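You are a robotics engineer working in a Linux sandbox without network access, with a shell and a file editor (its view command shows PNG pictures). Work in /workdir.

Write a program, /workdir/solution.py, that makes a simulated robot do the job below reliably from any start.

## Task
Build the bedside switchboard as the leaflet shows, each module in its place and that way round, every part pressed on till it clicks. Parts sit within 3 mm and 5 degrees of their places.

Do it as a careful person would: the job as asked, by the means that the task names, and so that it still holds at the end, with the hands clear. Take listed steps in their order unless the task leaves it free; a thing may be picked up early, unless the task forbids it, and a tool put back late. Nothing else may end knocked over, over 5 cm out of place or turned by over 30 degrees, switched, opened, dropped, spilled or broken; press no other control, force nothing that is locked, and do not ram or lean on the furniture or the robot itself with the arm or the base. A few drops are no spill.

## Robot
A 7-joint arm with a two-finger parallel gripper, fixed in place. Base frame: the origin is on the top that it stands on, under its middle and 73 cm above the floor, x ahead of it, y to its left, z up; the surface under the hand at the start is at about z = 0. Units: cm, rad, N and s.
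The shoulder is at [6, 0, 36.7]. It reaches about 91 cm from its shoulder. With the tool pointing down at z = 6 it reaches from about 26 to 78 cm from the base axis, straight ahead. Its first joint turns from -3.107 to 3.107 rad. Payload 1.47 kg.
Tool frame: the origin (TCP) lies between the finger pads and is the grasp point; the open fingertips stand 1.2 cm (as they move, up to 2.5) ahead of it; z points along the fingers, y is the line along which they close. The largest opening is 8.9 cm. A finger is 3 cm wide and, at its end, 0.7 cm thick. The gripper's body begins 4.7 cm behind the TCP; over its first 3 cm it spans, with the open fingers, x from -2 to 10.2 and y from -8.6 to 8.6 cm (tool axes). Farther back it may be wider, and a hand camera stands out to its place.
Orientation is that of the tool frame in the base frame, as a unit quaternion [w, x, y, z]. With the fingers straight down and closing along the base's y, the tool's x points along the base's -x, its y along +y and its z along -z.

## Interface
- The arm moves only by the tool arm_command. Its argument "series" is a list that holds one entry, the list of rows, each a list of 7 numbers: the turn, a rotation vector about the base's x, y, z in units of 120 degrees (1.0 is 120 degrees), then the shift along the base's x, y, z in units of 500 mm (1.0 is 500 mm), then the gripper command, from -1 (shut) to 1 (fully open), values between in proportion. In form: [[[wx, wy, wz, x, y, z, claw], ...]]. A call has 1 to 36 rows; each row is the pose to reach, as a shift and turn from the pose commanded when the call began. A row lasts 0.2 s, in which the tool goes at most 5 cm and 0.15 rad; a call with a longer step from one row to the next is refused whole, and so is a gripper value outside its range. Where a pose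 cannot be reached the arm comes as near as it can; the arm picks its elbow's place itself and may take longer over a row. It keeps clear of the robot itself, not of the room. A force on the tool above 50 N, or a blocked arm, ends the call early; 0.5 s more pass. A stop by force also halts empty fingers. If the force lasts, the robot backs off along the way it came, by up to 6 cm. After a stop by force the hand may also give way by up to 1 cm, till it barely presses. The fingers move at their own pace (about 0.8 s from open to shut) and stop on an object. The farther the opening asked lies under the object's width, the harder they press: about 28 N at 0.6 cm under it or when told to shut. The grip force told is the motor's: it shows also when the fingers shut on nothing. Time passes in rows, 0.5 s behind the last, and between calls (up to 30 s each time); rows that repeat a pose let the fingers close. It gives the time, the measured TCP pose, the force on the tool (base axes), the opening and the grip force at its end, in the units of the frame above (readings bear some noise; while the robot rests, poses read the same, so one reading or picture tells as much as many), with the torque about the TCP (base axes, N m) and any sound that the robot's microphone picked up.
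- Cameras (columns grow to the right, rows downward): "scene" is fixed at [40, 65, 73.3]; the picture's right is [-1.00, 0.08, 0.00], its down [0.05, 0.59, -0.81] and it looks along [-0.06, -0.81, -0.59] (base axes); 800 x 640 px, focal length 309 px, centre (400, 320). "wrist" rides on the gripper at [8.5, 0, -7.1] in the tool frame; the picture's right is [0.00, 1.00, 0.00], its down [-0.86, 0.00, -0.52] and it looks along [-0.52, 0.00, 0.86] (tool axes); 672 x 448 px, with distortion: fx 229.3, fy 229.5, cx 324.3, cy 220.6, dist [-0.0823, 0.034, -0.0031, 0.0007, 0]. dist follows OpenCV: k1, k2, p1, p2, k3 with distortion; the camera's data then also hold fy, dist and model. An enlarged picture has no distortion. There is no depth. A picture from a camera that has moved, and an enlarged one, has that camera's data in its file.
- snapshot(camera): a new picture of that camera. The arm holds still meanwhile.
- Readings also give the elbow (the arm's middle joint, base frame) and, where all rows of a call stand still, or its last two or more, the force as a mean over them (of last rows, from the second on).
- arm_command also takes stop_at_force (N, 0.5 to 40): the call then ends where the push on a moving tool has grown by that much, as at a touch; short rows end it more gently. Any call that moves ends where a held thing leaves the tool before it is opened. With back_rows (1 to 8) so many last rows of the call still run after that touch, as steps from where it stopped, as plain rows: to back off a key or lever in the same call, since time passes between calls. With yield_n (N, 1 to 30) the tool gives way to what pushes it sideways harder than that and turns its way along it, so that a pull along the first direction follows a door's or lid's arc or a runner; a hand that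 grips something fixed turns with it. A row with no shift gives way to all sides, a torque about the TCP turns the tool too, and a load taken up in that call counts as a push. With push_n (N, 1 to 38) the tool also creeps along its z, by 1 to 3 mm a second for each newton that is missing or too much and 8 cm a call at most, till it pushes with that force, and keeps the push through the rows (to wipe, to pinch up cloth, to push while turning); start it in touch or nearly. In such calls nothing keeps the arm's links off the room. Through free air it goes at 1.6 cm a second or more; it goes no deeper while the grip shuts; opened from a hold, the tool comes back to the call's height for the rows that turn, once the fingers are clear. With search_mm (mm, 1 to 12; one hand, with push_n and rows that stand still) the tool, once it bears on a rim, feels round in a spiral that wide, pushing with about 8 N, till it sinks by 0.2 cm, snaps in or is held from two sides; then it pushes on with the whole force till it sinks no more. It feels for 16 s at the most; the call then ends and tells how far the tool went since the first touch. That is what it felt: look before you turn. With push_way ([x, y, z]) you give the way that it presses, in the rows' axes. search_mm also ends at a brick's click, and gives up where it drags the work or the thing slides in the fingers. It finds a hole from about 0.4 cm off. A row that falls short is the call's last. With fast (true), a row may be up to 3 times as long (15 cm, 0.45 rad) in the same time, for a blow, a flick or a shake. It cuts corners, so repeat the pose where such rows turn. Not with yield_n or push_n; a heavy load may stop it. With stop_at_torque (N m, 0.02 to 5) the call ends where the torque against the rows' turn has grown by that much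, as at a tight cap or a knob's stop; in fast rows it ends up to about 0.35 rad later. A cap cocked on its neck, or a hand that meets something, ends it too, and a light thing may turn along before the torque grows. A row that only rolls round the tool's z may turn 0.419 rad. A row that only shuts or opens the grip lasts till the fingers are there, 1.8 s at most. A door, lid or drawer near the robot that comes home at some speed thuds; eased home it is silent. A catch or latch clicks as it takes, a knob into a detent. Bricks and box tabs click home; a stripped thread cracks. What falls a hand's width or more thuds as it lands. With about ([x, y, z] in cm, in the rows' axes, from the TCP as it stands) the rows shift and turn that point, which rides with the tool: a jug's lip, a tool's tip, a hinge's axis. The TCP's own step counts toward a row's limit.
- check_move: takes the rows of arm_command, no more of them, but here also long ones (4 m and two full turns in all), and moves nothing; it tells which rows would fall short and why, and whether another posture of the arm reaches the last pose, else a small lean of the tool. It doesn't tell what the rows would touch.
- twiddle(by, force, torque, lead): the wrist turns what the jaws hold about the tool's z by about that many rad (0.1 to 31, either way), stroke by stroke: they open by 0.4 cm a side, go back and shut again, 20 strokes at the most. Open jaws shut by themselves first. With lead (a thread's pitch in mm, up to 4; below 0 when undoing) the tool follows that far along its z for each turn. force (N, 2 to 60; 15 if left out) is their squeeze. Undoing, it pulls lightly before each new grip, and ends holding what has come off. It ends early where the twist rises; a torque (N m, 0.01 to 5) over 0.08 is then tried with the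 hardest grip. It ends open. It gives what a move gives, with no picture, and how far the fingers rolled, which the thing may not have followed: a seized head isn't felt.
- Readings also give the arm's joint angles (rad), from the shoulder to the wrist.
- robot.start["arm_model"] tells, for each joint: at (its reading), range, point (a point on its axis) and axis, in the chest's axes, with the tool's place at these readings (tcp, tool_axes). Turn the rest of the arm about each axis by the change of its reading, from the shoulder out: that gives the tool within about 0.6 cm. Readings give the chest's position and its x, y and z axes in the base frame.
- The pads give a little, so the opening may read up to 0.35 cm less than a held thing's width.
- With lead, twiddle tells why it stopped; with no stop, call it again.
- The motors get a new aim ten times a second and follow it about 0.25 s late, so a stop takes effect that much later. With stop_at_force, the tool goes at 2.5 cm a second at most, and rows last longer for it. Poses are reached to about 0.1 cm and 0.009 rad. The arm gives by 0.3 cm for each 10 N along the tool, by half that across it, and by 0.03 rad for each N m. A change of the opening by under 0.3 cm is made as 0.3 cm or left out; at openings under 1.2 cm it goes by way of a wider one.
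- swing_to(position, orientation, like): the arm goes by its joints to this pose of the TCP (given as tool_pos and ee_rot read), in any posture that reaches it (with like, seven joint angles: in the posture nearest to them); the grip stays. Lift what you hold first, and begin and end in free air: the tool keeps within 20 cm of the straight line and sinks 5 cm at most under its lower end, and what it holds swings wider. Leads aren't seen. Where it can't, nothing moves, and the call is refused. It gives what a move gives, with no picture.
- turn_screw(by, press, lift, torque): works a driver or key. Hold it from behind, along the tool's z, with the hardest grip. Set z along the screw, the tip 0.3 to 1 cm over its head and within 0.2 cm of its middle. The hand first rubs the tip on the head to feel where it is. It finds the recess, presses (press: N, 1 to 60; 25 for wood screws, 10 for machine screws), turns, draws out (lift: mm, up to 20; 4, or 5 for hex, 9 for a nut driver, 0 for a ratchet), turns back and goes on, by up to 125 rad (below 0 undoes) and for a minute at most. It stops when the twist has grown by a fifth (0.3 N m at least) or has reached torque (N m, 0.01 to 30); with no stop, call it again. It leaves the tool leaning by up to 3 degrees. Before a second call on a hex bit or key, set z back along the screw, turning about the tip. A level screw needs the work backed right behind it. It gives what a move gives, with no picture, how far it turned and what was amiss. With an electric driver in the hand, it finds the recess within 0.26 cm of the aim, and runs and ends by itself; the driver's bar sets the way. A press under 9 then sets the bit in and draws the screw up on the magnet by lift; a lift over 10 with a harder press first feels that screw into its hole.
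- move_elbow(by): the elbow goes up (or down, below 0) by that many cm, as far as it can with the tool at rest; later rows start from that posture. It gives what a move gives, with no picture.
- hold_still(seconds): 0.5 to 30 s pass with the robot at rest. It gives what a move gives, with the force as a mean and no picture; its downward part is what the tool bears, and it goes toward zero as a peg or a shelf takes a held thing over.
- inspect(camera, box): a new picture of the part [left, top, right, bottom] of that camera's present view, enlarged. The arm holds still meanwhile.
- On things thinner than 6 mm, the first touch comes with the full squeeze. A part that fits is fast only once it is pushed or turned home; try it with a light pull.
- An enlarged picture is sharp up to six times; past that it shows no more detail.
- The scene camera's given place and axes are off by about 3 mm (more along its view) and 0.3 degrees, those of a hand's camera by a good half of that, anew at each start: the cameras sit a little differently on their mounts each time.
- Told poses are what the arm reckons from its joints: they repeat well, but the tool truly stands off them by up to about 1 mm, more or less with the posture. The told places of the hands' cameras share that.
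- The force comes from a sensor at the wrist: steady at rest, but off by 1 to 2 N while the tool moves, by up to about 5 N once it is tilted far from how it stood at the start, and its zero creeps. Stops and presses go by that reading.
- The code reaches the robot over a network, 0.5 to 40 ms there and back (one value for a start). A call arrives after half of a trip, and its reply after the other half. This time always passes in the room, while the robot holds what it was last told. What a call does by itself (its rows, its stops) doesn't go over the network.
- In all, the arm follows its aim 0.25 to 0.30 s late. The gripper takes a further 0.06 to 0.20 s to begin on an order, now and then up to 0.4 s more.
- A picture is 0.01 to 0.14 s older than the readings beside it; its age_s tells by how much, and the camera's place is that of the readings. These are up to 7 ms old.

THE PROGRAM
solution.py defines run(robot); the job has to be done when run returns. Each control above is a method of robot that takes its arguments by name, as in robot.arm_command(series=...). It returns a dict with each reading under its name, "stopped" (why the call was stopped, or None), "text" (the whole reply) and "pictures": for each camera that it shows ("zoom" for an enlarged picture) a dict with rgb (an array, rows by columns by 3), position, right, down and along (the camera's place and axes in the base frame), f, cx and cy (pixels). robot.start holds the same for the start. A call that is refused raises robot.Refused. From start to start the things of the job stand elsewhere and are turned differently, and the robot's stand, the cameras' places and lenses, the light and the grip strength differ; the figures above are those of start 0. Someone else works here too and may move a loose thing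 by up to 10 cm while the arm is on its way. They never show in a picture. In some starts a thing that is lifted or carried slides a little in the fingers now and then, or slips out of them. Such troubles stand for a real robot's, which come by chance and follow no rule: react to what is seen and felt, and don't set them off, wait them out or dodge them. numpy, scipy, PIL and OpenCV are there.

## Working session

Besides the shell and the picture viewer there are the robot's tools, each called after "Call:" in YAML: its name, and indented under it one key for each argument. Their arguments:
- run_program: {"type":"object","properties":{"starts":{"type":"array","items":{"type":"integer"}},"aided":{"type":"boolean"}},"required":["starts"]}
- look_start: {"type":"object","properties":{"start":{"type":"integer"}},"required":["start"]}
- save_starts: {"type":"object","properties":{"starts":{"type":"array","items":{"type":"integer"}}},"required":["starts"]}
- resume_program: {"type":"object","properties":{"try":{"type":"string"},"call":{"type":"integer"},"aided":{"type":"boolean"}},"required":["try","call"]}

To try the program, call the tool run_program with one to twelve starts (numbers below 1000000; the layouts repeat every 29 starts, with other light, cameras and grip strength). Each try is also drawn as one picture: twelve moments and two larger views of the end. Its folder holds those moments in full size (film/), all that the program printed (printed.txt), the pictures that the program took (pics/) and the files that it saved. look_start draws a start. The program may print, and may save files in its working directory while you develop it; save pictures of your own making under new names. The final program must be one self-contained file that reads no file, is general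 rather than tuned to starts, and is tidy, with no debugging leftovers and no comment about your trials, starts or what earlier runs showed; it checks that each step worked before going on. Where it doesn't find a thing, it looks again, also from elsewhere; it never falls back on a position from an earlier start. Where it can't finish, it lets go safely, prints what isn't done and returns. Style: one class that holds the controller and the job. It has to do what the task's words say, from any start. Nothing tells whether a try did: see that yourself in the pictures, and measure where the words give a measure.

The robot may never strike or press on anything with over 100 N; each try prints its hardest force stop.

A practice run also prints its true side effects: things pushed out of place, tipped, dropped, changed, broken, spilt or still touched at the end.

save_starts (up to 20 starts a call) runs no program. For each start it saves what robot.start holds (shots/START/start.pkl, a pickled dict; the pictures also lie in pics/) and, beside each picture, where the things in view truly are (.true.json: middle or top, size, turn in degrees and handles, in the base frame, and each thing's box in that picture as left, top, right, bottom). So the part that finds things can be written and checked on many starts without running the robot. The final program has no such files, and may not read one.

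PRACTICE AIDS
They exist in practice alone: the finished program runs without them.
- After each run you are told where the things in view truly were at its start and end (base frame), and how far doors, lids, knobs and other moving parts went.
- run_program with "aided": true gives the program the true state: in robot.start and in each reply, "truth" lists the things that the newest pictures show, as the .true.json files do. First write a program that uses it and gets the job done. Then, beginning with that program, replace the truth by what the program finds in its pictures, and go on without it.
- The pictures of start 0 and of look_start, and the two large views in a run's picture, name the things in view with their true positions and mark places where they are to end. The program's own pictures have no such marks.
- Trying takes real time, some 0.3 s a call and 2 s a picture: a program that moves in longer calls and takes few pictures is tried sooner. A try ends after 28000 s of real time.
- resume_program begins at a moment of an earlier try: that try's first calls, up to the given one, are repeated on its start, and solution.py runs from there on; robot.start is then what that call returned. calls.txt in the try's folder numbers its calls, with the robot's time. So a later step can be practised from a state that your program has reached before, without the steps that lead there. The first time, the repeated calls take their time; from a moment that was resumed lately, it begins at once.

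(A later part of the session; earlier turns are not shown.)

```bash
cd /workdir; cat src/25_plan.py
```

```text
# ---------------------------------------------------------------------------------- planning

BACK, LIFT, RISE = 5.0, 4.5, 5.5


def closing(axis):
    """The turn of a tool that points down a part's z, or along its x, and closes along the given axis of it."""
    return [DOWN @ spin(Z, np.pi / 2), DOWN, spin(X, np.pi / 2)][axis]


def likenesses(part):
    """The poses that a part can't be told from."""
    count = {"knob": 24, "socket": 1, "grid": 1}.get(part.kind, 2)
    return part.pose @ spin(Z, np.arange(count) * 2 * np.pi / count)


@cache
def loose_grips(kind):
    """Ways to hold a small part from any side: for each pair of faces the width, and tool poses and costs by direction."""
    solid = SHAPES[kind].blocks
    if kind == "knob":
        slabs = [(1, blocks((-0.3, 0.3, -0.94, 0.94, 0, 1.5))[0], 0), (2, blocks((-0.6, 0.6, -0.6, 0.6, 0, 1.5))[0], 0.5)]
    else:
        top = 3.3 if kind in ("dimmer", "fan") else corners(solid)[:, 2].max()
        slabs = [(1, solid[1], 0), (1, solid[0], 0.6), (0, solid[1], 0.2), (2, blocks((-0.8, 0.8, -1.8, 1.8, 0, top))[0], 0.8)]
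    across, depth = lattice(np.arange(-8, 9) * 0.25, np.arange(-5, 12) * 0.2).T
    grips = []
    for axis, slab, price in slabs:
        width = 2 * slab[4, axis]
        G = shift(slab[0]) @ closing(axis) @ spin(Y, np.arange(48) * np.pi / 24)[:, None] \
            @ shift(np.column_stack([across, 0 * depth, depth - lead(width)]))

        def covered(block, margin):
            spots = np.insert(lattice(*[np.linspace(-0.92, 0.92, 11)] * 2), axis, 0, 1) * block[4] + block[0]
            spots = carry(inverse(G).astype(np.float32), spots)
            return ((np.abs(spots[..., 0]) < 1.5 + margin) & (spots[..., 2] < lead(width) + margin)).mean(2)

        firm = covered(slab, -0.1) / min(0.85, 0.5 / np.delete(slab[4], axis).prod())
        cost = np.where(firm > 0.35, 3 * np.maximum(1 - firm, 0) ** 2 + 0.1 * np.abs(across) + 0.03 * depth + price, np.inf)
        for block in solid[solid[:, 0, axis] + solid[:, 4, axis] > slab[0, axis] + slab[4, axis] + 0.05]:
            cost[covered(block, 0.25) > 0] = np.inf
        grips.append((width, np.concatenate([G, G @ spin(Z, np.pi)]), np.concatenate([cost, cost])))
    return grips


def setting_grips(kind):
    """The width held and the tool poses, in a part's frame, with which it is set in its place, and their costs."""
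    if kind == "grid":
        width, tips = 4.84, [shift([0, y, 0.5]) @ closing(0) for y in (-3.2, 3.2)]
    elif kind == "cover":
        width, tips = 2.3, [shift([0, 0, 0.9]) @ closing(1)]
    elif kind == "knob":
        width, tips = 1.88, [shift([0, 0, 0.45]) @ closing(1)]
    else:
        width, tips = 4.5, [shift([0 if kind == "socket" else 0.55, 0, 2.5]) @ closing(1)]
    leans = np.array([0, -0.15, 0.15, -0.3, 0.3] if kind in PLATES else [0])
    G = (np.array(tips)[:, None] @ spin(Y, leans)).reshape(-1, 4, 4) @ shift(-lead(width) * Z)
    return width, np.concatenate([G, G @ spin(Z, np.pi)]), np.tile(8 * np.abs(leans), 2 * len(tips))


def access(T, width, play, fixed, near):
    """For tool poses at a part of this width: the postures a little way back along the fingers, and the costs.

    The cost is infinite where the hand can't get there, or can't lift the part.
    """
    q, cost = np.zeros((len(T), 7)), np.where(T[:, 2, 2] < -0.3, 4 * np.maximum(T[:, 2, 2] + 0.6, 0), np.inf)
    for back, shut in ((0, width), (2, None), (BACK, None)):
        some = np.flatnonzero(np.isfinite(cost))
        moving = np.concatenate([fingers(width + play, shut), grown(HAND, 0.3 * (play > 1))])
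        for batch in np.array_split(some, len(some) // 1000 + 1):
            gap = hand_clearance(T[batch] @ shift(-back * Z), moving, fixed, 1.2)
            cost[batch] += np.where(gap > 0.1, 0.4 * (1.2 - gap) ** 2, np.inf)
    some = np.flatnonzero(np.isfinite(cost))
    there, price = postures(T[some], fixed, near)
    cost[some] += price
    some, there = some[np.isfinite(price)], there[np.isfinite(price)]
    if len(some):
        for away in (shift(0.5 * LIFT * Z) @ T[some], T[some] @ shift(-BACK * Z)):
            q[some], reached = settle_joints(away, there, 8)
            smooth = reached & (np.abs(q[some] - there).max(1) < 0.7) & (awkwardness(q[some]) < CRAMPED)
            cost[some[~smooth | (arm_clearance(q[some], fixed) < 1.0)]] = np.inf
    return q, cost


def plan_setting(part, place, fixed, near):
    """How to take a part as it stands and set it in its place, or None."""
    if part.pose[2, 2] < (0.7 if part.kind in PLATES else 0.99):
        return None
    width, G, price = setting_grips(part.kind)
    there, far_cost = postures(shift(RISE * Z) @ place @ G, fixed, near)
    far_cost[~settle_joints(place @ G, there)[1]] = np.inf
    poses = likenesses(part)
    for play in (1.4, 0.8):
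        q, cost = access((poses[:, None] @ G).reshape(-1, 4, 4), width, play, fixed, near)
        cost += np.tile(price + far_cost, len(poses)) + 0.2 * np.abs(q - np.tile(there, (len(poses), 1))).max(1)
        if np.isfinite(cost.min()):
            i, j = divmod(cost.argmin(), len(G))
            return SimpleNamespace(pose=poses[i], grip=G[j], width=width, play=play, start=q[cost.argmin()], end=there[j])
    return None


def free_spots(site, fixed, origin, count=7):
    """Places with room round them and in easy reach, at which to put a part down, and their costs."""
    cells = lattice(np.arange(-50, 51, 2), np.arange(-30, 15, 2), [0])
    around = ground(cells[:, None] + lattice([-4, 4], [-4, 4], [0]))
    cells[:, 2] = around.max(1)
    points = carry(site, cells)
    things = np.concatenate([STAND, fixed[fixed[:, 4, 0] < 40], placed(site, ROOM[2:])])
    room = distance(points + 1.5 * Z, things).min(1)
    cost = 0.25 * np.maximum(11 - room, 0) + 0.08 * np.maximum(np.abs(np.linalg.norm(points, axis=1) - 47) - 6, 0) \
        + 0.006 * np.linalg.norm(points - origin, axis=1) + 0.3 * (cells[:, 2] == 0) + 0.06 * np.maximum(cells[:, 0] - 33, 0)
    cost[(around.min(1) < around.max(1)) | (room < 4.5)] = np.inf
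    spots, costs = [], []
    for _ in range(count):
        best = cost.argmin()
        spots.append(points[best])
        costs.append(cost[best])
        cost[np.linalg.norm(points - points[best], axis=1) < 5] = np.inf
    return np.array(spots), np.array(costs)


def rests(kind):
    """The turns about its y in which a small part may be let go, with their costs: upright is best, upside down worst."""
    turns = [(0, 0), (np.pi / 2, 4), (-np.pi / 2, 4), (np.pi, 8)]
    if kind == "knob":
        turns += [(s * lean, 3 * lean) for s in (-1, 1) for lean in (0.2, 0.4, 0.6)]
        turns += [(s * (np.pi / 2 + lean), 4 + 3 * lean) for s in (-1, 1) for lean in (0.2, 0.4)]
    return [(shift(-corners(placed(spin(Y, angle), SHAPES[kind].blocks))[:, 2].min() * Z) @ spin(Y, angle), cost)
            for angle, cost in turns]


def headroom(T, width):
    """The height of the hand's lowest corner at the poses T."""
    points = corners(np.concatenate([fingers(width + 1.4, width), grown(HAND, 0.3)])).astype(np.float32)
    return (T[..., 2, :3].astype(np.float32) @ points.T).min(-1) + T[..., 2, 3]


def ways_to_take(part, play, tries, fixed, near):
    """Grips in which the hand can take a small part, each with a turn in which it can put it down, the best first."""
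    poses, ways = likenesses(part)[:12 if part.kind == "knob" else 1], []
    floor = corners(solid_of(part))[:, 2].min()
    for width, G, price in loose_grips(part.kind):
        high = np.array([headroom(pose @ G, width) - floor for pose in poses])
        costs, chosen = [], np.zeros(high.shape, bool)
        for rest, rest_price in rests(part.kind):
            low = np.minimum(high, headroom(rest @ G, width))
            costs.append(np.where(low > 0.16, rest_price * (1 + part.moves) + price + 2 * np.maximum(0.35 - low, 0), np.inf))
            np.put_along_axis(chosen, np.argsort(costs[-1], 2)[..., :4 * tries:4], True, 2)
        i, j, k = np.nonzero(chosen & np.isfinite(costs).any(0))
        q, effort = access(poses[i] @ G[j, k], width, play, fixed, near)
        for (rest, _), cost in zip(rests(part.kind), costs):
            cost = cost[i, j, k] + effort + 1.4 - play
            order = np.argsort(cost)
            for n in order[np.sort(np.unique(j[order], return_index=True)[1])[:4]]:
                if np.isfinite(cost[n]):
                    ways.append(SimpleNamespace(cost=cost[n], pose=poses[i[n]], grip=G[j[n], k[n]], width=width, play=play,
                                                start=q[n], rest=rest))
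    return sorted(ways, key=lambda way: way.cost)


def plan_putting(ways, site, fixed, origin, near):
    """The best of the ways, with a place to put the part from which it can be taken again, or None."""
    points, prices = free_spots(site, fixed, origin)
    stands = (shift(points)[:, None] @ spin(Z, np.arange(12) * np.pi / 6)).reshape(-1, 4, 4)
    again = {lean: np.min([access(stands @ shift(3.2 * Z) @ spin(Y, 0.7 * lean) @ DOWN @ spin(Z, flip), 4.5, 1.4, fixed, near)[1]
                           for flip in (0, np.pi)], 0) for lean in (-1, 0, 1)}
    best = np.inf, None
    for way in ways[:40]:
        if way.cost + prices.min() + 1.5 < best[0]:
            q, cost = access(stands @ way.rest @ way.grip, way.width, 1.4, fixed, way.start)
            lean = 0 if way.rest[2, 2] > 0.7 else np.sign(way.rest[0, 2])
            cost += way.cost + np.repeat(prices, 12) + 0.6 * again[lean]
            if cost.min() < best[0]:
                best, way.goal, way.end = (cost.min(), way), stands[cost.argmin()] @ way.rest, q[cost.argmin()]
    return best[1]


def plan_turning(part, site, fixed, near):
    """How to take a small part and put it down upright, or else nearer to that, or None."""
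    for play, tries in ((1.4, 2), (0.8, 5), (0.8, 30)):
        plan = plan_putting(ways_to_take(part, play, tries, fixed, near), site, fixed, part.pose[:3, 3], near)
        if plan:
            return plan
    return None


def ways_to_rake(part, site, fixed, near):
    """Strokes with which the shut fingers can push a part along, each with how much more open the place is that it gets to."""
    solid, middle = solid_of(part), at(part.pose, middle_of(part.kind))
    tall = np.concatenate([STAND, fixed[fixed[:, 0, 2] + fixed[:, 4, 2] > 2]])
    about, lean, roll, height, aside = lattice(np.arange(16) * np.pi / 8, [0, 0.25, 0.45, 0.65, 0.85, 1.05], np.arange(12) * np.pi / 6,
                                               [0.3, 0.7, 1.1], [-0.9, 0, 0.9]).T
    facing, tips = spin(Z, about) @ spin(Y, lean) @ DOWN @ spin(Z, roll - about), fingers(0)[[0, 1, 5, 6]]
    rise = corners(solid)[:, 2].min() + height - carry(facing, corners(tips))[..., 2].min(1)
    over = shift((middle - lead(0) * facing[:, :3, 2]) * [1, 1, 0] + rise[:, None] * Z) @ facing
    lengths, strokes = np.array([0, 1.3, 2.5, 3.5, 5, 7, 9]), []
    for way in spin(Z, heading(site) + np.arange(16) * np.pi / 8)[:, :3, 0]:
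        path = lengths[:, None] * way
        worth = np.minimum(distance(middle + path, tall).min(1), 12) + 0.15 * lengths - 0.3 * np.abs(np.linalg.norm(middle + path, axis=1) - 47)
        count = np.cumprod(hand_clearance(shift(path[1:] + 0.4 * Z), solid, fixed) > 0).sum()
        if count < 2:
            continue
        T, behind = shift(aside[:, None] * np.cross(Z, way)) @ over, np.arange(6, -0.1, -0.3)[:, None] * way
        gaps = np.array([clearance(shift(-step) @ T, tips, solid, 0.5) for step in behind])
        T, meets = shift(-behind[np.argmax(gaps[1:] < 0.3, 0)]) @ T, gaps.min(0) < -0.5
        T, price = T[meets], (np.abs(aside) + height + 2 * gaps.min(0) + 3 * np.maximum(-facing[:, :3, 2] @ way, 0))[meets]
        q, cost = access(T, 0, 0, np.concatenate([fixed, solid]), near)
        for k in range(1, count + 1):
            some = np.isfinite(cost)
            cost[some] += access(shift(path[k]) @ T[some], 0, 0, fixed, near)[1] / 5
            if k > 1 and np.isfinite(cost).any():
                i = (cost + price).argmin()
                strokes.append(SimpleNamespace(gain=worth[k] - worth[0], begin=T[i], start=q[i], way=path[k]))
    return sorted(strokes, key=lambda stroke: -stroke.gain)


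def plan_raking(part, site, fixed, near):
    """How to push a part that can't be gripped to where it can, or else toward the open, or None."""
    strokes = ways_to_rake(part, site, fixed, near)
    for stroke in strokes[:25]:
        if ways_to_take(new_part(part.kind, shift(0.8 * stroke.way) @ part.pose), 1.4, 2, fixed, near):
            return stroke
    return strokes[0] if strokes and strokes[0].gain > 0 else None
```

```bash
cd /workdir; sed -n 1,330p src/30_robot.py
```

```text
# ---------------------------------------------------------------------------------- the job

STEPS_OF_LEAFLET = [("grid", (0, 0, 0)), *[(kind, (x, y, -0.8)) for kind, (x, y, _) in zip(ORDER, SLOTS)],
                    ("cover", (0, 0, 0.8)), *[("knob", (x, y, 2.6)) for x, y, _ in SLOTS[4:6]]]
WHOLE = (-54, 54, -28, 27)


def lies_in(part, place):
    """Whether a part lies in this place and only wants pressing."""
    off = inverse(place) @ likenesses(part)
    return part.tries < 2 and ((np.linalg.norm(off[:, :2, 3], axis=1) < 0.25) & (off[:, 2, 3] < 1.0)
                               & (np.linalg.norm(rotation_vector(off), axis=1) < (0.2 if part.kind == "knob" else 0.08))).any()


class Fitter:
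    """Drives the arm and builds the switchboard. Whatever fails raises RuntimeError, and is then tried afresh."""

    def __init__(self, robot):
        self.robot = robot
        self.lens = robot.start["pictures"]["wrist"]
        self.mount = np.eye(4)
        self.room, self.leaflet = UNKNOWN_ROOM, UNKNOWN_LEAFLET
        self.shunned = blocks()
        self.site = self.seat = self.white = self.overview = self.lost_at = None
        self.held = self.hold = self.taken_from = None
        self.loose, self.built, self.steps = [], [], list(STEPS_OF_LEAFLET)
        self.clicks = self.searches = self.surveys = self.checked = 0
        self.opening, self.popped = WIDEST, False
        self.read(robot.start)

    # ---- moving

    def read(self, reply):
        w, x, y, z = reply["ee_rot"]
        self.pose = shift(reply["tool_pos"]) @ turn(Rotation.from_quat([x, y, z, w]).as_rotvec())
        self.joints = np.array(reply["joint angles"])
        self.width = reply["gripper_width"]
        self.reply = reply
        heard = reply.get("text", "").partition("heard:")[2]
        self.clicks += "snap" in heard or "click" in heard
        self.popped |= "pop" in heard
        if self.held and ("left the tool" in (reply["stopped"] or "") or reply["gripper_force"] < 3):
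            kind, self.held, self.lost_at = self.held.kind, None, self.pose[:3, 3]
            raise RuntimeError(f"the {kind} slipped out of the fingers")

    def obstacles(self, but=None):
        return np.concatenate([self.room] + [solid_of(part) for part in self.loose + self.built if part is not but])

    def shun(self, T):
        """Keeps the next plans away from a tool pose that has failed."""
        self.shunned = np.concatenate([self.shunned, placed(T, blocks((-0.5, 0.5, -0.5, 0.5, -16, -15)))])

    def in_the_way(self, but=None):
        return np.concatenate([self.obstacles(but), self.shunned])

    def work_so_far(self):
        return np.concatenate([solid_of(part) for part in self.built])

    def carried(self):
        return np.concatenate([hand(self.width)] + ([placed(self.hold, SHAPES[self.held.kind].blocks)] if self.held else []))

    def glide(self, *goals, opening=None, steps=(3.0, 3.0, 3.0), hold=0, **options):
        """Moves the tool straight through the goals, by such steps a row; tells whether the call was cut short."""
        self.opening = self.opening if opening is None else opening
        path = [self.pose]
        for goal, step in zip(goals, steps):
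            start = path[-1]
            way, twist = (goal - start)[:3, 3], rotation_vector(goal @ inverse(start))
            count = int(max(np.linalg.norm(way) / step, np.linalg.norm(twist) / 0.12)) + 1
            for share in np.arange(1, count + 1) / count:
                path.append(turn(share * twist) @ start)
                path[-1][:3, 3] = start[:3, 3] + share * way
        path = np.array(path[1:] + path[-1:] * hold)
        claw = np.full((len(path), 1), np.clip(2 * self.opening / WIDEST - 1, -1, 1))
        rows = np.hstack([rotation_vector(path @ inverse(self.pose)) / np.radians(120), (path - self.pose)[:, :3, 3] / 50, claw])
        try:
            self.read(self.robot.arm_command(series=[rows.tolist()], **options))
        except self.robot.Refused as refusal:
            raise RuntimeError(f"a move was refused: {refusal}") from refusal
        return self.reply["stopped"]

    def arrived(self, T):
        """Tells whether the tool is at a pose; if not, that pose is shunned."""
        there = np.linalg.norm((self.pose - T)[:3, 3]) < 0.4
        if not there:
            self.shun(T)
        return there

    def grip(self, opening):
        if abs(opening - self.opening) > 0.1 or abs(opening - self.width) > 0.3:
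            self.glide(self.pose, opening=opening)

    def push(self, force, rows, **options):
        """Presses straight down on the spot; tells whether something clicked."""
        before = self.clicks
        self.glide(hold=rows, push_n=force, push_way=[0, 0, -1], **options)
        return self.clicks > before

    def swing(self, goal, splits=3):
        """One swing by the joints, cut up where it is refused or would stray far; tells whether the arm got there.

        A short piece that is still refused is done as a glide.
        """
        T = arm(sweep(self.joints, goal))[0]
        path = T[:, :3, 3]
        strays = np.linalg.norm(path - np.linspace(path[0], path[-1], len(path)), axis=1).max() > 17
        sinks = path[:, 2].min() < path[[0, -1], 2].min() - 4
        if not (splits and (strays or sinks)):
            x, y, z, w = Rotation.from_matrix(T[-1, :3, :3]).as_quat().tolist()
            with suppress(self.robot.Refused):
                self.read(self.robot.swing_to(position=path[-1].tolist(), orientation=[w, x, y, z], like=goal.tolist()))
                if self.reply["stopped"]:
                    self.shun(self.pose)
                    raise RuntimeError(self.reply["stopped"])
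                return True
        if not splits:
            self.glide(T[len(T) // 2], T[-1])
            return self.arrived(T[-1]) and np.abs(self.joints - goal).max() < 0.5
        return self.swing((self.joints + goal) / 2, splits - 1) and self.swing(goal, splits - 1)

    def travel(self, goal):
        """Takes the arm to a posture, by another way if one is refused."""
        known = len(self.shunned)
        for _ in range(3):
            stops = route(self.joints, goal, self.carried(), np.concatenate([self.obstacles(), self.shunned[known:]]))
            if stops is None:
                break
            if all(self.swing(stop) for stop in stops):
                return
        self.shun(arm(goal[None])[0][0])
        raise RuntimeError("the arm finds no way")

    def hover(self, T, near):
        q, reached = settle_joints(T[None], near[None])
        if not reached[0]:
            raise RuntimeError("the work is out of reach")
        self.travel(q[0])

    def approach(self, T):
        """Goes in along the fingers, till they touch something at the latest; tells whether the tool got to the pose."""
        self.glide(T @ shift(-0.75 * BACK * Z), T, stop_at_force=6)
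        return self.arrived(T)

    def withdraw(self):
        """Takes the hand out from among the things: straight up with a load, else back along the fingers."""
        up = shift(np.linspace(1, LIFT, 4)[:, None] * Z) @ self.pose
        if self.held and hand_clearance(up, hand(self.width), self.obstacles()).min() > 0.2:
            self.glide(up[-1], steps=[1.2])
        else:
            first = shift((0.8 if self.held else 0.1) * Z) @ self.pose
            self.glide(first, first @ shift(-BACK * Z), steps=[1.2, 1.7])

    # ---- looking

    def look(self, target, side, far):
        """Puts the camera where it sees the target from as near to the given side as it can, if anywhere."""
        ring, about, roll, rise = lattice([0, 0.2, 0.4, 0.7], np.arange(6) * np.pi / 3, np.arange(12) * np.pi / 6, [0.2, 0.4]).T
        keep = (ring > 0) | (about == 0)
        facing = turn(np.arccos(unit(side)[2]) * unit(np.cross(Z, side))) @ spin(Z, about) @ spin(X, ring)
        camera = shift(target) @ facing @ shift(far * Z) @ DOWN @ spin(Z, roll) @ spin(X, -rise)
        T, fixed = camera @ inverse(CAMERA), self.in_the_way()
        keep &= (facing[:, 2, 2] > 0.55) & ~hidden(camera[:, :3, 3], target + Z, STAND)
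        keep[keep] = hand_clearance(T[keep], self.carried(), fixed) > 2.5
        q, cost = postures(T[keep], fixed, self.joints)
        cost += (5 * ring + rise)[keep]
        for best in np.argsort(cost)[:min(6, np.isfinite(cost).sum())]:
            with suppress(RuntimeError):
                self.travel(q[best])
                return True
        return False

    def photo(self, points):
        """An enlarged picture of the hand's camera that takes in the points."""
        lens = self.lens
        rays = carry(inverse(self.pose @ CAMERA), points)
        flat = np.clip(rays[:, :2] / np.maximum(rays[:, 2:], 1), -1.8, 1.8)
        square = np.minimum((flat ** 2).sum(1, keepdims=True), 2)
        pixels = flat * (1 + lens["dist"][0] * square + lens["dist"][1] * square ** 2) * lens["f"] + [lens["cx"], lens["cy"]]
        height, width = lens["rgb"].shape[:2]
        low = np.clip(pixels.min(0), 0, [width - 40, height - 110])
        high = np.clip(pixels.max(0), low + 30, [width, height - 70])
        picture = self.robot.inspect(camera="wrist", box=[int(v) for v in (*low, *high)])["pictures"]["zoom"]
        return view_of(picture, self.mount, placed(self.pose, hand(self.width)[:-2]))

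    def screens(self, but=None):
        return grown(np.concatenate([STAND, self.obstacles(but)]), -0.12)

    def find_site(self):
        """Finds the case; the room and the first survey are laid out from it."""
        outward = self.pose[:3, 3] * [1, 1, 0]
        self.glide(shift(-unit(outward) * max(0, np.linalg.norm(outward) - 36)) @ self.pose)
        views = []
        for x, y in np.roll([(38, -4), (35, -30), (35, 25), (42, -15), (42, 10), (28, -40), (28, 40)], -self.searches, 0):
            if self.look(np.array([x, y, 2]), np.array([-0.1, 0, 1]), 46):
                views.append(self.photo(lattice([x - 23, x + 27], [y - 45, y + 45], [2])))
                pose = find_case(views[-1:] if len(views) < 4 else views, (10, 70, -55, 55), 8)
                if pose is not None:
                    self.built = [new_part("case", pose)]
                    self.lay_out(pose)
                    return
        raise RuntimeError("the case is not to be seen")

    def lay_out(self, case):
        self.site = shift(case[:3, 3] * [1, 1, 0]) @ spin(Z, heading(case))
        self.room = placed(self.site, np.concatenate([ROOM, self.leaflet]))
        self.seat = self.site @ shift((BOARD_TOP + 4.2) * Z)

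    def views_of(self, middle, tiles, far, height=2):
        """Pictures of tiles (x0, x1, y0, y1) of the site from four sides, taken well above whatever lies there."""
        sides = carry(spin(Z, 0.6 * np.sin(2 * self.searches)), [[0, 0.1, 1], [-0.7, 0.35, 1], [0, -0.7, 1], [0.7, 0.35, 1]])
        views, room = [], self.room
        self.room = np.concatenate([room, placed(self.site, blocks((-60, 60, -35, 30, 0, min(9, self.pose[2, 3] - 4))))])
        try:
            for side in sides:
                if self.look(at(self.site, [*middle, height]), self.site[:3, :3] @ side, far):
                    views += [self.photo(carry(self.site, lattice(tile[:2], tile[2:], [height]))) for tile in tiles]
        finally:
            self.room = room
        return views

    def survey(self):
        """Looks the whole table over, and more closely at what it isn't sure of."""
        views = [view for x in (0, -34, 34) for view in self.views_of((x, 2), [(x - 18, x + 18, -25, 2), (x - 18, x + 18, 1, 27)], 37)]
        if self.white is None:
            case, (x, y) = self.built[0], self.site[:2, 3]
            pose = find_case(views, (x - 20, x + 20, y - 20, y + 20), 3)
            if pose is None:
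                self.site, self.room, self.searches = None, UNKNOWN_ROOM, self.searches + 1
                raise RuntimeError("the case is not where it seemed to be")
            case.pose = fit(SHAPES["case"], pose, views, blocks())[0]
            self.lay_out(case.pose)
            plates = [find_plate(kind, views, self.site, WHOLE, solid_of(case)) for kind in PLATES]
            self.loose = [plate for plate in plates if plate]
            self.mount = calibrate([case] + self.loose, views)
            self.lay_out(case.pose)
            self.leaflet = find_leaflet(views, self.site)
            self.lay_out(case.pose)
            self.white = usual(tones_at(carry(self.site, lattice([-6, -3, 0, 3, 6], [-3, 0, 3], [2])), views, blocks()))
        self.take_stock(views, WHOLE, 0.5)
        self.surveys += 1
        for part in self.loose if self.surveys < 4 else []:
            if part.match < 0.6 and part.kind not in PLATES:
                self.forget(part)
                self.search(part.pose[:3, 3], 9)

    def search(self, place, reach):
        """Looks over the surroundings of a place."""
        x, y, _ = at(inverse(self.site), place)
        span = (x - reach, x + reach, y - reach, y + reach)
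        self.take_stock(self.views_of((x, y), [span], max(2 * reach, 26)), span, 0.57)

    def search_work(self):
        """Looks whether a small part has fallen onto the work."""
        posture, before = self.overview
        middle = newly_there(before, self.view_from_above(posture), self.site)
        if middle is None or any(self.over_work(part) for part in self.loose):
            return
        x, y, z = at(inverse(self.site), middle)
        self.room, room = np.concatenate([self.room, placed(self.site, blocks((-10, 10, -8, 8, 0, 12)))]), self.room
        try:
            views = self.views_of((x, y), [(x - 6, x + 6, y - 6, y + 6)], 24, z)
        finally:
            self.room = room
        self.searches += 1
        work, best, back = self.work_so_far(), new_part(None, None, 0.5), inverse(self.seat)
        holes = blocks(*[(x - half, x + half, y - 2.05, y + 2.05, 0, 1) for x, y, half in SLOTS[len(self.built) - 2:]])
        for kind in sorted(set(self.missing()) - set(PLATES)):
            poses, scores = guesses_on_work(kind, at(back, middle), placed(back, work), holes)
            T, match = best_fit(kind, self.seat @ poses, scores, views, grown(work, -0.15), 10, self.seat[2, 3] + 1.3)
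            best = new_part(kind, T, match) if match > best.match else best
        if best.kind:
            self.loose.append(best)
            study(best, views, self.screens(best))
            self.name_modules()

    def account_for_parts(self):
        """Looks for a part that has fallen or gone from its place: on the work, nearby, and then everywhere."""
        if self.lost_at is None:
            return
        plate_lost = set(PLATES) & set(self.missing())
        if self.wanted() and len(self.built) > 1:
            self.search_work()
        if self.missing():
            self.search(self.lost_at, 22 if plate_lost else 14)
        self.lost_at = None
        if self.missing():
            self.survey()

    def missing(self):
        kinds = [kind for kind, _ in self.steps]
        for part in self.loose:
            kinds.remove(part.kind)
        return kinds

    def wanted(self):
        return [look_of(kind) for kind in self.missing() if kind not in PLATES]

    def forget(self, part):
        self.loose = [other for other in self.loose if other is not part]

    def lose(self, part):
        self.forget(part)
        self.lost_at = part.pose[:3, 3]

    def over_work(self, part):
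        x, y, z = at(inverse(self.site) @ part.pose, middle_of(part.kind))
        return abs(x) < 11 and abs(y) < 8.5 and z > 5

    def take_stock(self, views, span, least):
        """Brings what is known of the loose parts in a span of the site up to date."""
        def inside(part):
            x, y, _ = at(inverse(self.site), part.pose[:3, 3])
            return span[0] + 1 < x < span[1] - 1 and span[2] + 1 < y < span[3] - 1

        self.searches += 1
        self.loose = [part for part in self.loose if not inside(part) or self.confirm(part, views)]
        for kind in sorted(set(PLATES) & set(self.missing())):
            plate = find_plate(kind, views, self.site, span, self.work_so_far())
            self.loose += [plate] if plate else []
        known = np.concatenate([STAND, placed(self.site, NOT_PARTS), placed(self.site, self.leaflet)]
                               + [solid_of(part) for part in self.loose + self.built])
        found = find_small(views, self.white, self.site, span, known, self.wanted(), least) if self.wanted() else []
        self.loose += found
        seen = [part for part in self.loose if inside(part) or any(part is new for new in found)]
        for part in seen:
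            study(part, views, self.screens(part))
        self.name_modules()
        for part in seen:
```

```bash
cd /workdir; sed -n 331,650p src/30_robot.py
```

```text
            part.pose = rested(part.kind, part.pose, self.site)

    def name_modules(self):
        parts = [part for part in self.loose + [self.held] if part and part.kind in NARROW]
        identify(parts, [kind for kind, _ in self.steps if kind in NARROW], self.white)

    def confirm(self, part, views):
        """Fits a part anew about where it was; tells whether it is there, or at least may be there out of sight."""
        form, others, middle = SHAPES[part.kind], self.screens(part), at(part.pose, middle_of(part.kind))
        if sum(len(edges_in_view(form, part.pose, view, others)[0]) for view in views) < 22:
            return True
        T, match = fit(form, part.pose, views, others, slack=LEVEL)
        if match < SURE and part.kind not in PLATES:
            x, y, yaw = lattice(*[np.arange(-5, 6) * 0.3] * 2, np.arange(-3, 4) * 0.17).T
            poses = shift(middle + np.column_stack([x, y, 0 * x])) @ spin(Z, yaw) @ shift(-middle) @ part.pose
            other = fit(form, poses[rough_match(form, poses, views).argmax()], views, others, slack=LEVEL)
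            T, match = other if other[1] > match + 0.05 else (T, match)
        part.match = match
        if match > 0.45:
            part.pose = T @ spin(Z, -heading(inverse(part.pose) @ T)) if part.kind == "knob" else T
        return match > 0.45

    def view_from_above(self, posture):
        self.grip(WIDEST)
        self.travel(posture)
        return self.photo(carry(self.site, lattice([-11, 11], [-8.5, 8.5], [7.5])))

    def check_work(self):
        """Measures where the work stands now: from one side, and from the other too if it has moved or a plate is next."""
        q, cost = postures(self.site @ shift(21 * Z) @ DOWN @ spin(Z, np.array([0, np.pi])), self.obstacles(), self.joints)
        base = [part for part in self.built if part.kind in ("case",) + PLATES][-1]
        form, views, T, match = SHAPES[base.kind], [], None, 0
        others = grown(np.concatenate([blocks()] + [solid_of(part) for part in self.built[2:] if base.kind == "grid"]), 0.15)
        thorough = base is self.built[-1] or self.steps[0][0] in PLATES
        for best in np.argsort(cost)[:np.isfinite(cost).sum()]:
            views.append(self.view_from_above(q[best]))
            self.overview = q[best], views[-1]
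            T, match = fit(form, base.pose, views, others, (0.4, 0.3, 0.2, 0.15, 0.1, 0.1), LEVEL)
            if not thorough and match > 0.5 and np.abs(carry(T - base.pose, corners(form.blocks))).max() < 0.17:
                return
        if match < 0.4:
            guess = flat_guesses(form, base.pose[2, 3], views, self.site, (-12, 12, -12, 12), 1)[0][1]
            T, match = fit(form, guess @ spin(Z, np.pi * (guess[:3, 0] @ self.site[:3, 0] < 0)), views, others, slack=LEVEL)
        if match < 0.4:
            raise RuntimeError("the work is not to be made out")
        change = T @ inverse(base.pose)
        self.seat = change @ self.seat
        for part in self.built:
            part.pose = change @ part.pose

    # ---- handling

    def pick(self, part, plan):
        """Takes a part up as planned. Tells False if a last look at it calls for a new plan."""
        self.grip(plan.width + plan.play)
        self.travel(plan.start)
        kind, before = part.kind, part.pose
        views = [self.photo(corners(grown(solid_of(part), 1.8)))]
        if not self.confirm(part, views):
            self.lose(part)
            raise RuntimeError(f"the {kind} is no longer where it was")
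        study(part, views, self.screens(part))
        self.name_modules()
        change = inverse(before) @ part.pose
        if part.kind != kind or np.linalg.norm(change[:3, 3]) > 0.7 or np.linalg.norm(rotation_vector(change)) > 0.15:
            return False
        pose = part.pose @ inverse(before) @ plan.pose
        T = pose @ plan.grip
        arrived = self.approach(T)
        if arrived:
            self.glide(self.pose, opening=plan.width - 0.8)
        if not (arrived and -0.55 < self.width - plan.width < 0.6):
            self.lose(part)
            self.shun(T)
            self.grip(plan.width + plan.play)
            self.withdraw()
            raise RuntimeError(f"the fingers missed the {kind}" if arrived else f"the fingers met something by the {kind}")
        self.forget(part)
        self.held, self.hold, self.taken_from = part, inverse(self.pose) @ pose, (pose, plan.start)
        if kind not in PLATES and self.over_work(part) and self.depth_in_grid() > 0.25:
            self.ease_out()
        self.withdraw()
        return True

    def depth_in_grid(self):
        return 1.4 - corners(placed(inverse(self.seat) @ self.pose @ self.hold, SHAPES[self.held.kind].blocks))[:, 2].min()

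    def ease_out(self):
        """Draws the held part out of a slot, rocking it and pulling no harder than it takes, so that the grid stays on."""
        for force in (5, 5, 8, 12, 18, 25):
            T = self.pose @ self.hold
            across = T[:3, 0] * np.sign(T[:3, 0] @ self.seat[:3, 0])
            squaring = np.cross(across, self.seat[:3, 0]) * (across @ self.seat[:3, 0] > 0.95)
            pivot = np.append(T[:2, 3], self.seat[2, 3] + 1)
            rocked = shift(pivot) @ turn(squaring + np.outer([0.05, -0.05, 0], self.seat[:3, 1])) @ shift(-pivot) @ self.pose
            self.glide(*rocked, steps=[0.15] * 3, push_n=force, push_way=[0, 0, 1], yield_n=2)
            if self.depth_in_grid() < -0.2:
                return
        self.lose(self.let_go(0.8))
        raise RuntimeError("a part is stuck in the grid")

    def let_go(self, play):
        part, self.held = self.held, None
        part.pose = self.pose @ self.hold
        self.loose.append(part)
        self.glide(self.pose, opening=min(self.width + play, WIDEST))
        return part

    def put(self, goal, end):
        """Lowers the held part till it touches the ground in the given pose, and lets it settle there."""
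        self.travel(end)
        T = goal @ inverse(self.hold)
        self.glide(shift(1.5 * Z) @ T, shift(0.5 * Z) @ T, shift(-0.35 * Z) @ T, steps=(1, 1, 0.17), stop_at_force=3)
        part = self.let_go(1.2)
        part.pose = goal if self.over_work(part) else settled(part.kind, part.pose, self.site)
        part.moves += 1
        self.withdraw()

    def rake(self, part, plan):
        self.grip(0)
        self.travel(plan.start)
        part.pose = shift(0.8 * plan.way) @ part.pose
        self.lose(part)
        if self.approach(plan.begin):
            self.glide(shift(plan.way) @ plan.begin, steps=[0.35], stop_at_force=8)
        self.withdraw()

    def rearrange(self, part):
        """Brings a small part one move nearer to standing upright in the open; tells whether there is such a move."""
        plan = plan_turning(part, self.site, self.in_the_way(part), self.joints)
        if plan:
            if self.pick(part, plan):
                self.put(plan.goal, plan.end)
            return True
        plan = plan_raking(part, self.site, self.in_the_way(part), self.joints)
        if plan:
            self.rake(part, plan)
        return plan is not None

    def free(self, part):
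        """Moves a part, or else one of its neighbours, so that it becomes easier to take."""
        near = [other for other in self.loose if other is not part and distance(other.pose[:3, 3], solid_of(part)).min() < 12]
        near.sort(key=lambda other: np.linalg.norm((other.pose - part.pose)[:3, 3]))
        if not any(self.rearrange(other) for other in [part] + near if other.kind not in PLATES):
            self.shunned = blocks()
            self.lose(part)
            raise RuntimeError(f"the {part.kind} can't be reached")

    def make_room(self):
        """Moves the small parts that the growing switchboard would shut in."""
        later = np.concatenate([self.room, placed(self.site, blocks((-11, 11, -8.5, 8.5, 0, 9.2)))])
        for _ in range(8):
            self.account_for_parts()
            near = [part for part in self.loose if part.kind not in PLATES and distance(part.pose[:3, 3], later[-1:])[0] < 12]
            if not any(self.rearrange(part) for part in near if not ways_to_take(part, 1.4, 5, later, self.joints)):
                return

    def next_part(self, kind):
        """The loose part to deal with next: one that lies on the work, else the one of the kind that is nearest to ready."""
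        self.account_for_parts()
        if all(part.kind != kind for part in self.loose):
            if len(self.built) > 1:
                self.search_work()
            if all(part.kind != kind for part in self.loose):
                self.survey()
        parts = [part for part in self.loose if part.kind == kind or self.over_work(part)]
        if not parts:
            raise RuntimeError(f"the {kind} is not to be found")
        return max(parts, key=lambda part: (self.over_work(part), part.pose[2, 2] > 0.99, part.moves))

    # ---- building

    def check_hold(self):
        """Looks at the held part, in case it has slid in the fingers or is not what it seemed."""
        part, T = self.held, self.pose @ self.hold
        form, give = SHAPES[part.kind], 0.03 if part.kind == "knob" else 0.3
        views = [self.photo(corners(grown(placed(T, form.blocks), 0.8)))]
        slid, turned = [fit(form, T, views, blocks(), (0.6, 0.45, 0.3, 0.2, 0.15, 0.1), slack, self.pose[:3, :3]) for slack in
                        ((give / 3, 0.05, give, 0.002, 0.01, 0.002), (0.4, 0.05, 0.4, 0.002, 0.2, 0.002))]
        part.pose = (turned if turned[1] > slid[1] + (0.22 if part.kind == "knob" else 0.12) else slid)[0]
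        self.hold = inverse(self.pose) @ part.pose
        if part.kind in NARROW:
            part.step = None
            study(part, views, blocks())
            self.name_modules()

    def height_over(self, place):
        return (self.pose @ self.hold - place)[2, 3]

    def set_in(self, place, near):
        """Sets the held part in its place and pushes it home as far as the fingers can; tells whether it clicked."""
        kind, before = self.held.kind, self.clicks
        rise, depth = (5.0, 0.0) if kind in PLATES else (2.8, 0.3) if kind == "knob" else (5.5, 0.9)
        self.hover(shift(rise * Z) @ place @ inverse(self.hold), near)
        for attempt in range(3):
            self.check_hold()
            if self.held.kind != kind:
                raise RuntimeError(f"what seemed the {kind} is the {self.held.kind}")
            T = place @ inverse(self.hold)
            self.glide(shift((rise - 0.5) * Z) @ T, shift((depth + 1.5) * Z) @ T, shift(depth * Z) @ T, steps=(1, 1, 0.25), stop_at_force=4)
            for _ in range(3):
                if kind != "cover" and self.clicks == before and self.height_over(place) > depth + 0.35:
                    self.push(8, 3, search_mm=4 + attempt)
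            entered = self.height_over(place) < (1.6 if kind == "cover" else depth + 0.45)
            for force in (25, 34):
                if kind not in PLATES and self.clicks == before and (entered or kind == "knob"):
                    self.push(force, 6, yield_n=2)
            if entered or self.clicks > before:
                return self.clicks > before
            self.glide(shift(0.8 * Z) @ self.pose, shift(rise * Z) @ T, steps=(0.4, 1))
        raise RuntimeError(f"the {kind} won't go into its place")

    def press_home(self, part, place):
        """Presses on a part with the shut fingers, in its middle and then round about, till it clicks."""
        if part.kind in PLATES:
            spots = [(0, 0), (-8.6, 0), (8.6, 0), (0, -6.8), (0, 6.8), (0, 0)]
        else:
            spots = [(0.5, y) for y in ((0,) if part.kind == "knob" else (0, -1.5, 1.5, 0))]
        top, before = corners(SHAPES[part.kind].blocks)[:, 2].max(), self.clicks
        part.tries += 1
        self.grip(0)
        for x, y in spots:
            T = shift(at(place, [x, y, top]) + lead(0) * Z) @ spin(Z, heading(place)) @ DOWN @ spin(Z, np.array([0, np.pi]))
            q, cost = postures(T, self.obstacles(), self.joints)
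            T = T[cost.argmin()]
            self.hover(shift(3 * Z) @ T, q[cost.argmin()])
            self.glide(shift(1.2 * Z) @ T, T, steps=(1, 0.25), stop_at_force=5)
            if self.clicks == before:
                self.push(36, 8, yield_n=2)
            excess = (self.pose - T)[2, 3]
            self.glide(shift(4 * Z) @ self.pose)
            if self.clicks > before:
                return
        if excess > 0.1:
            part.pose = shift(excess * Z) @ place
            raise RuntimeError(f"the {part.kind} won't click home")
        print(f"the {part.kind} is down in its place, but was not heard to click")

    def do_step(self):
        """Does the next step of the leaflet."""
        kind, spot = self.steps[0]
        if self.checked < len(self.built):
            self.check_work()
            self.checked = len(self.built)
        if kind == "grid":
            self.make_room()
        place = self.seat @ shift(spot)
        for _ in range(9):
            part, clicked = self.next_part(kind), False
            if part.kind == kind and lies_in(part, place):
                break
            plan = plan_setting(part, place, self.in_the_way(part), self.joints) if part.kind == kind else None
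            if not plan:
                self.free(part)
            elif self.pick(part, plan):
                clicked = self.set_in(place, plan.end)
                self.glide(shift(np.clip(0.03 * self.reply["ft_force"][2], 0, 1) * Z) @ self.pose)
                self.let_go(0.8)
                self.glide(shift(3 * Z) @ self.pose)
                break
        else:
            raise RuntimeError(f"the {kind} won't come to hand")
        if self.popped or not clicked:
            self.press_home(part, place)
        self.forget(part)
        self.built.append(new_part(kind, place))
        self.steps.pop(0)
        self.shunned = blocks()
        if self.popped:
            self.popped = False
            self.press_home(new_part("grid", self.seat), self.seat)

    def recover(self):
        """Puts back what is held, and takes the hand clear."""
        if self.held:
            self.put(*self.taken_from)
        elif hand_clearance(self.pose, hand(self.width), self.obstacles())[0] < 1.2:
            self.withdraw()

    def finish(self):
        """Leaves the hand empty and clear of everything."""
        with suppress(RuntimeError):
            self.recover()
        with suppress(RuntimeError):
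            if self.held:
                self.glide(shift(-self.pose[2, 3] * Z) @ self.pose, steps=[1.5], stop_at_force=4)
                self.let_go(1.2)
                self.withdraw()
            self.glide(shift(max(0, 22 - self.pose[2, 3]) * Z) @ self.pose, stop_at_force=8)

    def work(self):
        failures = 0
        for _ in range(100):
            if not self.steps or failures > 9:
                break
            try:
                if failures:
                    self.recover()
                if self.site is None:
                    self.find_site()
                if not self.surveys:
                    self.survey()
                self.do_step()
                failures = 0
            except (RuntimeError, ValueError, IndexError) as trouble:
                print(trouble)
                failures += 1
        self.finish()
        print("not done: " + ", ".join(kind for kind, _ in self.steps) if self.steps else "the switchboard is built")


def run(robot):
    Fitter(robot).work()
```

```bash
cd /workdir/dev; cat t_rake2.py; echo ------; cat t_far.py; echo -----; cat lib.py; echo ----; cat t_mock.py | head -120
```

```text
from lib import *
import inspect
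near=np.array([0,-.5,0,2.6,0,1,0.])
S=state('022_start38',45); room=placed(S.site,np.concatenate([ROOM,UNKNOWN_LEAFLET]))
p=min([p for p in S.loose if p.kind=='knob'],key=lambda p:np.linalg.norm(p.pose[:2,3]))
fixed=np.concatenate([room]+[solid_of(o) for o in S.loose+S.built if o is not p])
solid, middle = solid_of(p), at(p.pose, middle_of(p.kind)); R=S.site[:3,:3]
print(at(inverse(S.site),middle),R.T@p.pose[:3,2])
about, lean, roll, height, aside = lattice(np.arange(16) * np.pi / 8, [0, 0.25, 0.45, 0.65, 0.85, 1.05], np.arange(12) * np.pi / 6,[0.3, 0.7, 1.1], [-0.9, 0, 0.9]).T
facing, tips = spin(Z, about) @ spin(Y, lean) @ DOWN @ spin(Z, roll - about), fingers(0)[[0, 1, 5, 6]]
rise = corners(solid)[:, 2].min() + height - carry(facing, corners(tips))[..., 2].min(1)
over = shift((middle - lead(0) * facing[:, :3, 2]) * [1, 1, 0] + rise[:, None] * Z) @ facing
way=R[:,0]
T, behind = shift(aside[:, None] * np.cross(Z, way)) @ over, np.arange(6, -0.1, -0.3)[:, None] * way
gaps = np.array([clearance(shift(-step) @ T, tips, solid, 0.5) for step in behind])
T, meets = shift(-behind[np.argmax(gaps[1:] < 0.3, 0)]) @ T, gaps.min(0) < -0.5
q, cost = access(T[meets], 0, 0, np.concatenate([fixed, solid]), near)
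for i,c in zip(np.flatnonzero(meets),cost):
    if np.isfinite(c): print('z',R.T@T[i,:3,2],'x',R.T@T[i,:3,0],height[i],aside[i],round(c,1),gaps.min(0)[i].round(1))
# limiting pairs for grips
width,G,price=loose_grips('knob')[0]
T=(likenesses(p)[:12,None]@G[np.isfinite(price)]).reshape(-1,4,4); T=T[(T[:,2,2]<-0.3)&(headroom(T,width)>0.1)]
mv=np.concatenate([fingers(width+0.8,width),HAND])
a=clearance(T,mv,STAND); b=clearance(T,mv,fixed); k=clearance(T,mv,KEEP_OUT); c=postures(T,fixed,near)[1]
for i in np.argsort(-np.minimum(np.minimum(a,b),k)-10*np.isfinite(c))[:8]: print(R.T@T[i,:3,2],R.T@T[i,:3,0],a[i].round(2),b[i].round(2),k[i].round(2),c[i].round(1))
------
from lib import *
near=np.array([0,-.5,0,2.6,0,1,0.])
S=state('022_start6',565); room=placed(S.site,ROOM)
p=[p for p in S.loose if p.kind=='switch'][0]
print(inverse(S.site)@p.pose)
fixed=np.concatenate([room]+[solid_of(o) for o in S.loose+S.built if o is not p])
for width,G,price in loose_grips('switch'):
    T=(p.pose@G[np.isfinite(price)]).reshape(-1,4,4)
    T=T[(T[:,2,2]<-0.3)&(headroom(T,width)>0.16)]
    mv=np.concatenate([fingers(width+0.8,width),HAND])
    g=np.concatenate([hand_clearance(b,mv,fixed,1.2) for b in np.array_split(T,len(T)//1000+1)])
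    for lim in (0.1,-0.4):
        ok=T[g>lim]; c=postures(ok,fixed,near)[1] if len(ok) else np.array([])
        c2=postures(ok,room[:2],near)[1] if len(ok) else np.array([])
        a=access(ok,width,0.8,fixed,near)[1] if len(ok) else np.array([])
        print(width,len(T),lim,len(ok),np.isfinite(c).sum(),np.isfinite(c2).sum(),np.isfinite(a).sum(), np.unique(np.round(ok[:,:3,2]@S.site[:3,:3],1),axis=0)[[0,-1]].tolist() if len(ok) else '')
print(len(ways_to_take(p,.8,30,fixed,near)), len(ways_to_rake(p,S.site,fixed,near)))
-----
import glob,pickle,time,sys
for _f in sorted(glob.glob('/workdir/src/[0-9]*.py')): exec(compile(open(_f).read(),_f,'exec'))
np.set_printoptions(suppress=True,precision=2,linewidth=200)
NAMES={'surface case':'case','grid frame':'grid','cover plate':'cover','indicator module':'indicator','white switch module':'switch','dimmer module':'dimmer','fan regulator module':'fan','three-pin module':'socket','red switch module':'red','charger module':'charger','blank module':'blank','small knob':'knob'}
SETS={int(f.split('start')[1].split('/')[0]):f for f in glob.glob('/workdir/runs/01[24]*/survey.pkl')}
def load(n):
    o,t=pickle.load(open(SETS[n],'rb'))
    V={}
    for tag,p,T,w,q in o: V.setdefault(tag,[]).append(view_of(p,np.eye(4),placed(T,hand(w)[:-2]))); V[tag][-1].rgb=p['rgb']
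    return V,[dict(x,kind=NAMES[x['name']]) for x in t if x['name'] in NAMES]
def mont(ims,c,w,name):
    ims=[cv2.resize(i,(w,w*i.shape[0]//i.shape[1]),interpolation=cv2.INTER_AREA) for i in ims]
    for k in range(-len(ims)%c): ims.append(ims[0]*0)
    cv2.imwrite(name,np.vstack([np.hstack(ims[i:i+c]) for i in range(0,len(ims),c)]))
def draw(view,things,im=None):
    im=(255*(view.rgb[:,:,::-1]/255)**.7).astype(np.uint8).copy() if im is None else im
    for kind,T in things:
        p=edges_in_view(SHAPES[kind],T,view,blocks())[0]
        for u in project(view,p)[0]: cv2.circle(im,(int(u[0]*8),int(u[1]*8)),9,(0,255,0),-1,16,3)
    return im

def setup(n):
    V,truth=load(n); M,parts=pickle.load(open('/workdir/dev/big.pkl','rb'))[n]; C=parts[0].pose; site=shift([*C[:2,3],0])@spin(Z,heading(C))
    for vs in V.values():
        for v in vs: v.pose=v.told@M
    white=usual(tones_at(carry(site,lattice([-6,-3,0,3,6],[-3,0,3],[2])),V['survey'],blocks()))
    known=np.concatenate([STAND,placed(site,np.concatenate([ROOM[-1:],blocks((-10,10,-7.5,7.5,1.7,6.5),(-53,-33,21,36,0,3))]))]+[solid_of(p) for p in parts[1:]])
    return V,truth,site,white,known

import json,os
def pics_of(run):
    calls=[int(l.split()[0]) for l in open(f'/workdir/runs/{run}/log.txt') if l.split()[1:2]==['photo']]
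    return dict(zip(calls,sorted(glob.glob(f'/workdir/runs/{run}/pics/*_zoom.png'))))
def pic(run,call):
    f=pics_of(run)[call]; p=json.load(open(f[:-3]+'json')); p['rgb']=cv2.imread(f)[:,:,::-1].copy(); return p
def state(run,call):
    n=max(k for k in [int(f.split('state')[-1][:-4]) for f in glob.glob(f'/workdir/runs/{run}/state*.pkl')] if k<=call)
    return SimpleNamespace(**pickle.load(open(f'/workdir/runs/{run}/state{n}.pkl','rb')))

def views_after(run,call,tag='views_of<search_work',n=4):
    """overview + close views of the first search_work after a call"""
    L=[l.split() for l in open(f'/workdir/runs/{run}/log.txt') if l.split()[1:2]==['photo']]
    L=[(int(l[0]),l[2]) for l in L if int(l[0])>call]; S=state(run,call); V=[]
    for c,t in L[:n+1]:
        if t in(tag,'view_from_above<search_work'):
            p=pic(run,c); T=view_of(p,np.eye(4),blocks()).told@inverse(CAMERA); v=view_of(p,S.mount,placed(T,hand(8.88)[:-2])); v.rgb=p['rgb']; V.append(v)
        else: break
    return S,V
----
from lib import *
import lib
R=pickle.load(open('world.pkl','rb'))
STAT={}
class Mock:
    class Refused(Exception): pass
    def __init__(s,n):
        s.start=pickle.load(open(f'/workdir/shots/{n}/start.pkl','rb')); s.q=np.array([0,-.5,0,2.6,0,1,0.]); s.t=0; s.n=0; s.w=8.88; s.worst=9
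        s.start.update(s.rep())
    def rep(s,**k):
        T=arm(s.q[None])[0][0]; x,y,z,w=Rotation.from_matrix(T[:3,:3]).as_quat(); s.n+=1
        return {**dict(tool_pos=T[:3,3],ee_rot=[w,x,y,z],gripper_width=s.w,gripper_force=20,stopped=None,time=s.t,text='',ft_force=[0,0,0]),'joint angles':s.q,**k}
    def swing_to(s,position,orientation,like):
        dt=.7+1.2*np.abs(s.q-like).max()
        if s.f.held:
            for u in np.arange(0,dt,.1): s.under(arm((s.q+u/dt*(np.array(like)-s.q))[None])[0][0],s.t+u)
        s.t+=dt; s.q=np.array(like); return s.rep()
    def under(s,T,t):
        f=s.f
        if 1<t-s.t0<4.5:
            p=at(T@f.hold,middle_of(f.held.kind)); x,y,z=at(inverse(f.site),p)
            def over(B,m=0): return len(B) and (distance(np.array([[p[0],p[1],h] for h in np.arange(0,p[2],.5)]),B)<m).any()
            w='work' if over(f.work_so_far(),.5) or abs(x)<10 and abs(y)<7.5 else 'plate' if any(over(solid_of(q),.5) for q in f.loose if q.kind in PLATES) else 'slab' if over(STAND,.5) else 'leaflet' if over(placed(f.site,f.leaflet),.5) else 'off' if abs(x)>55 or y<-38 else 'part' if any(over(solid_of(q),.5) for q in f.loose) else 'ground'
            STAT.setdefault((f.held.kind if f.held.kind in PLATES+('knob',) else 'module',w),[]).append(z)
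    def arm_command(s,series,**k):
        rows=np.array(series[0]); assert 1<=len(rows)<=36,len(rows)
        r=rows[-1]; T=arm(s.q[None])[0][0]; N=turn(r[:3]*np.radians(120))@T; N[:3,3]=T[:3,3]+r[3:6]*50; q,ok=settle_joints(N[None],s.q[None]); s.q=q[0]
        if not ok[0]: print('   unreachable glide',sys._getframe(2).f_code.co_name,N[:3,3],s.q)
        if not s.f.held: s.t0=s.t+1.4
        else:
            for u in np.arange(0,.5+.2*len(rows),.1): s.under(N,s.t+u)
        o=(r[6]+1)*4.44; s.t+=.5+max(.2*len(rows),np.linalg.norm(r[3:6])*20*('stop_at_force' in k))
        s.w=o+.8 if sys._getframe(2).f_code.co_name=='pick' and 'stop_at_force' not in k or s.f.held else o
        return s.rep(text='heard: snap' if 'push_n' in k else '')
lib.study=lambda *a:None
for n in [int(a) for a in sys.argv[1:]] or sorted(R):
    site,parts,F=R[n]; m=Mock(n); t0=time.time()
    class D(Fitter):
        def find_site(s): s.built=[parts[0]]; s.leaflet=placed(shift(19.5*Y)@LEANING,SHAPES['leaflet'].blocks); s.lay_out(parts[0].pose)
        def survey(s):
            s.surveys+=1
            if s.white is None:
                s.white=np.zeros(3); s.loose=parts[1:]+F; s.all=list(s.loose)
                for f in s.loose: f.pose=rested(f.kind,f.pose,site); f.moves=f.tries=0
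        def search(s,p,r): s.views_of(at(inverse(site),p)[:2],[],28)
        def search_work(s): pass
        def lose(s,p): s.lost_at=p.pose[:3,3]
        def rake(s,p,plan): super().rake(p,plan); print('  raked')
        def travel(s,g):
            if awkwardness(g[None])[0]>2.2: print('   awk',sys._getframe(1).f_code.co_name,s.steps[0][0],awkwardness(g[None]),g,arm(g[None])[0][0,:3,3])
            try: super().travel(g)
            except RuntimeError:
                e=np.array([s.joints,g]); T=arm(e)[0]; print('NOWAY',sys._getframe(1).f_code.co_name,s.steps[0][0],e,T[:,:3,3],T[:,:3,2],hand_clearance(T,s.carried(),s.obstacles()),arm_clearance(e,s.obstacles())); pickle.dump((e,s.carried(),s.obstacles()),open(f'/tmp/nw{n}.pkl','wb')); raise
        def put(s,g,e):
            if len(sys.argv)==2: print('   put',s.held.kind,at(inverse(site),g[:3,3]),g[2,2].round(2),np.linalg.norm(g[:2,3]).round())
            super().put(g,e)
        def photo(s,p): return None
        def confirm(s,p,v): return True
        def name_modules(s): pass
        def check_hold(s): pass
        def check_work(s):
            q,c=postures(s.site@shift(21*Z)@DOWN@spin(Z,np.array([0,np.pi])),s.obstacles(),s.joints); s.view_from_above(q[c.argmin()])
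            if np.isfinite(c).sum()<2: print('   one view only')
    m.f=f=D(m); f.work(); print(n,'calls',m.n,'sim',round(m.t),'cpu',round(time.time()-t0))

for k in sorted(STAT): print(k,len(STAT[k]),np.percentile(STAT[k],[10,50,90]).round())
```

```bash
cd /workdir/dev; time timeout 550 python3 t_mock.py 0 9 | grep -v "^('" | tail -30
```

```text
the switchboard is built
0 calls 387 sim 550 cpu 24
  raked
the switchboard is built
9 calls 355 sim 498 cpu 41
real	1m6.034s
user	1m6.027s
sys	0m2.462s
```

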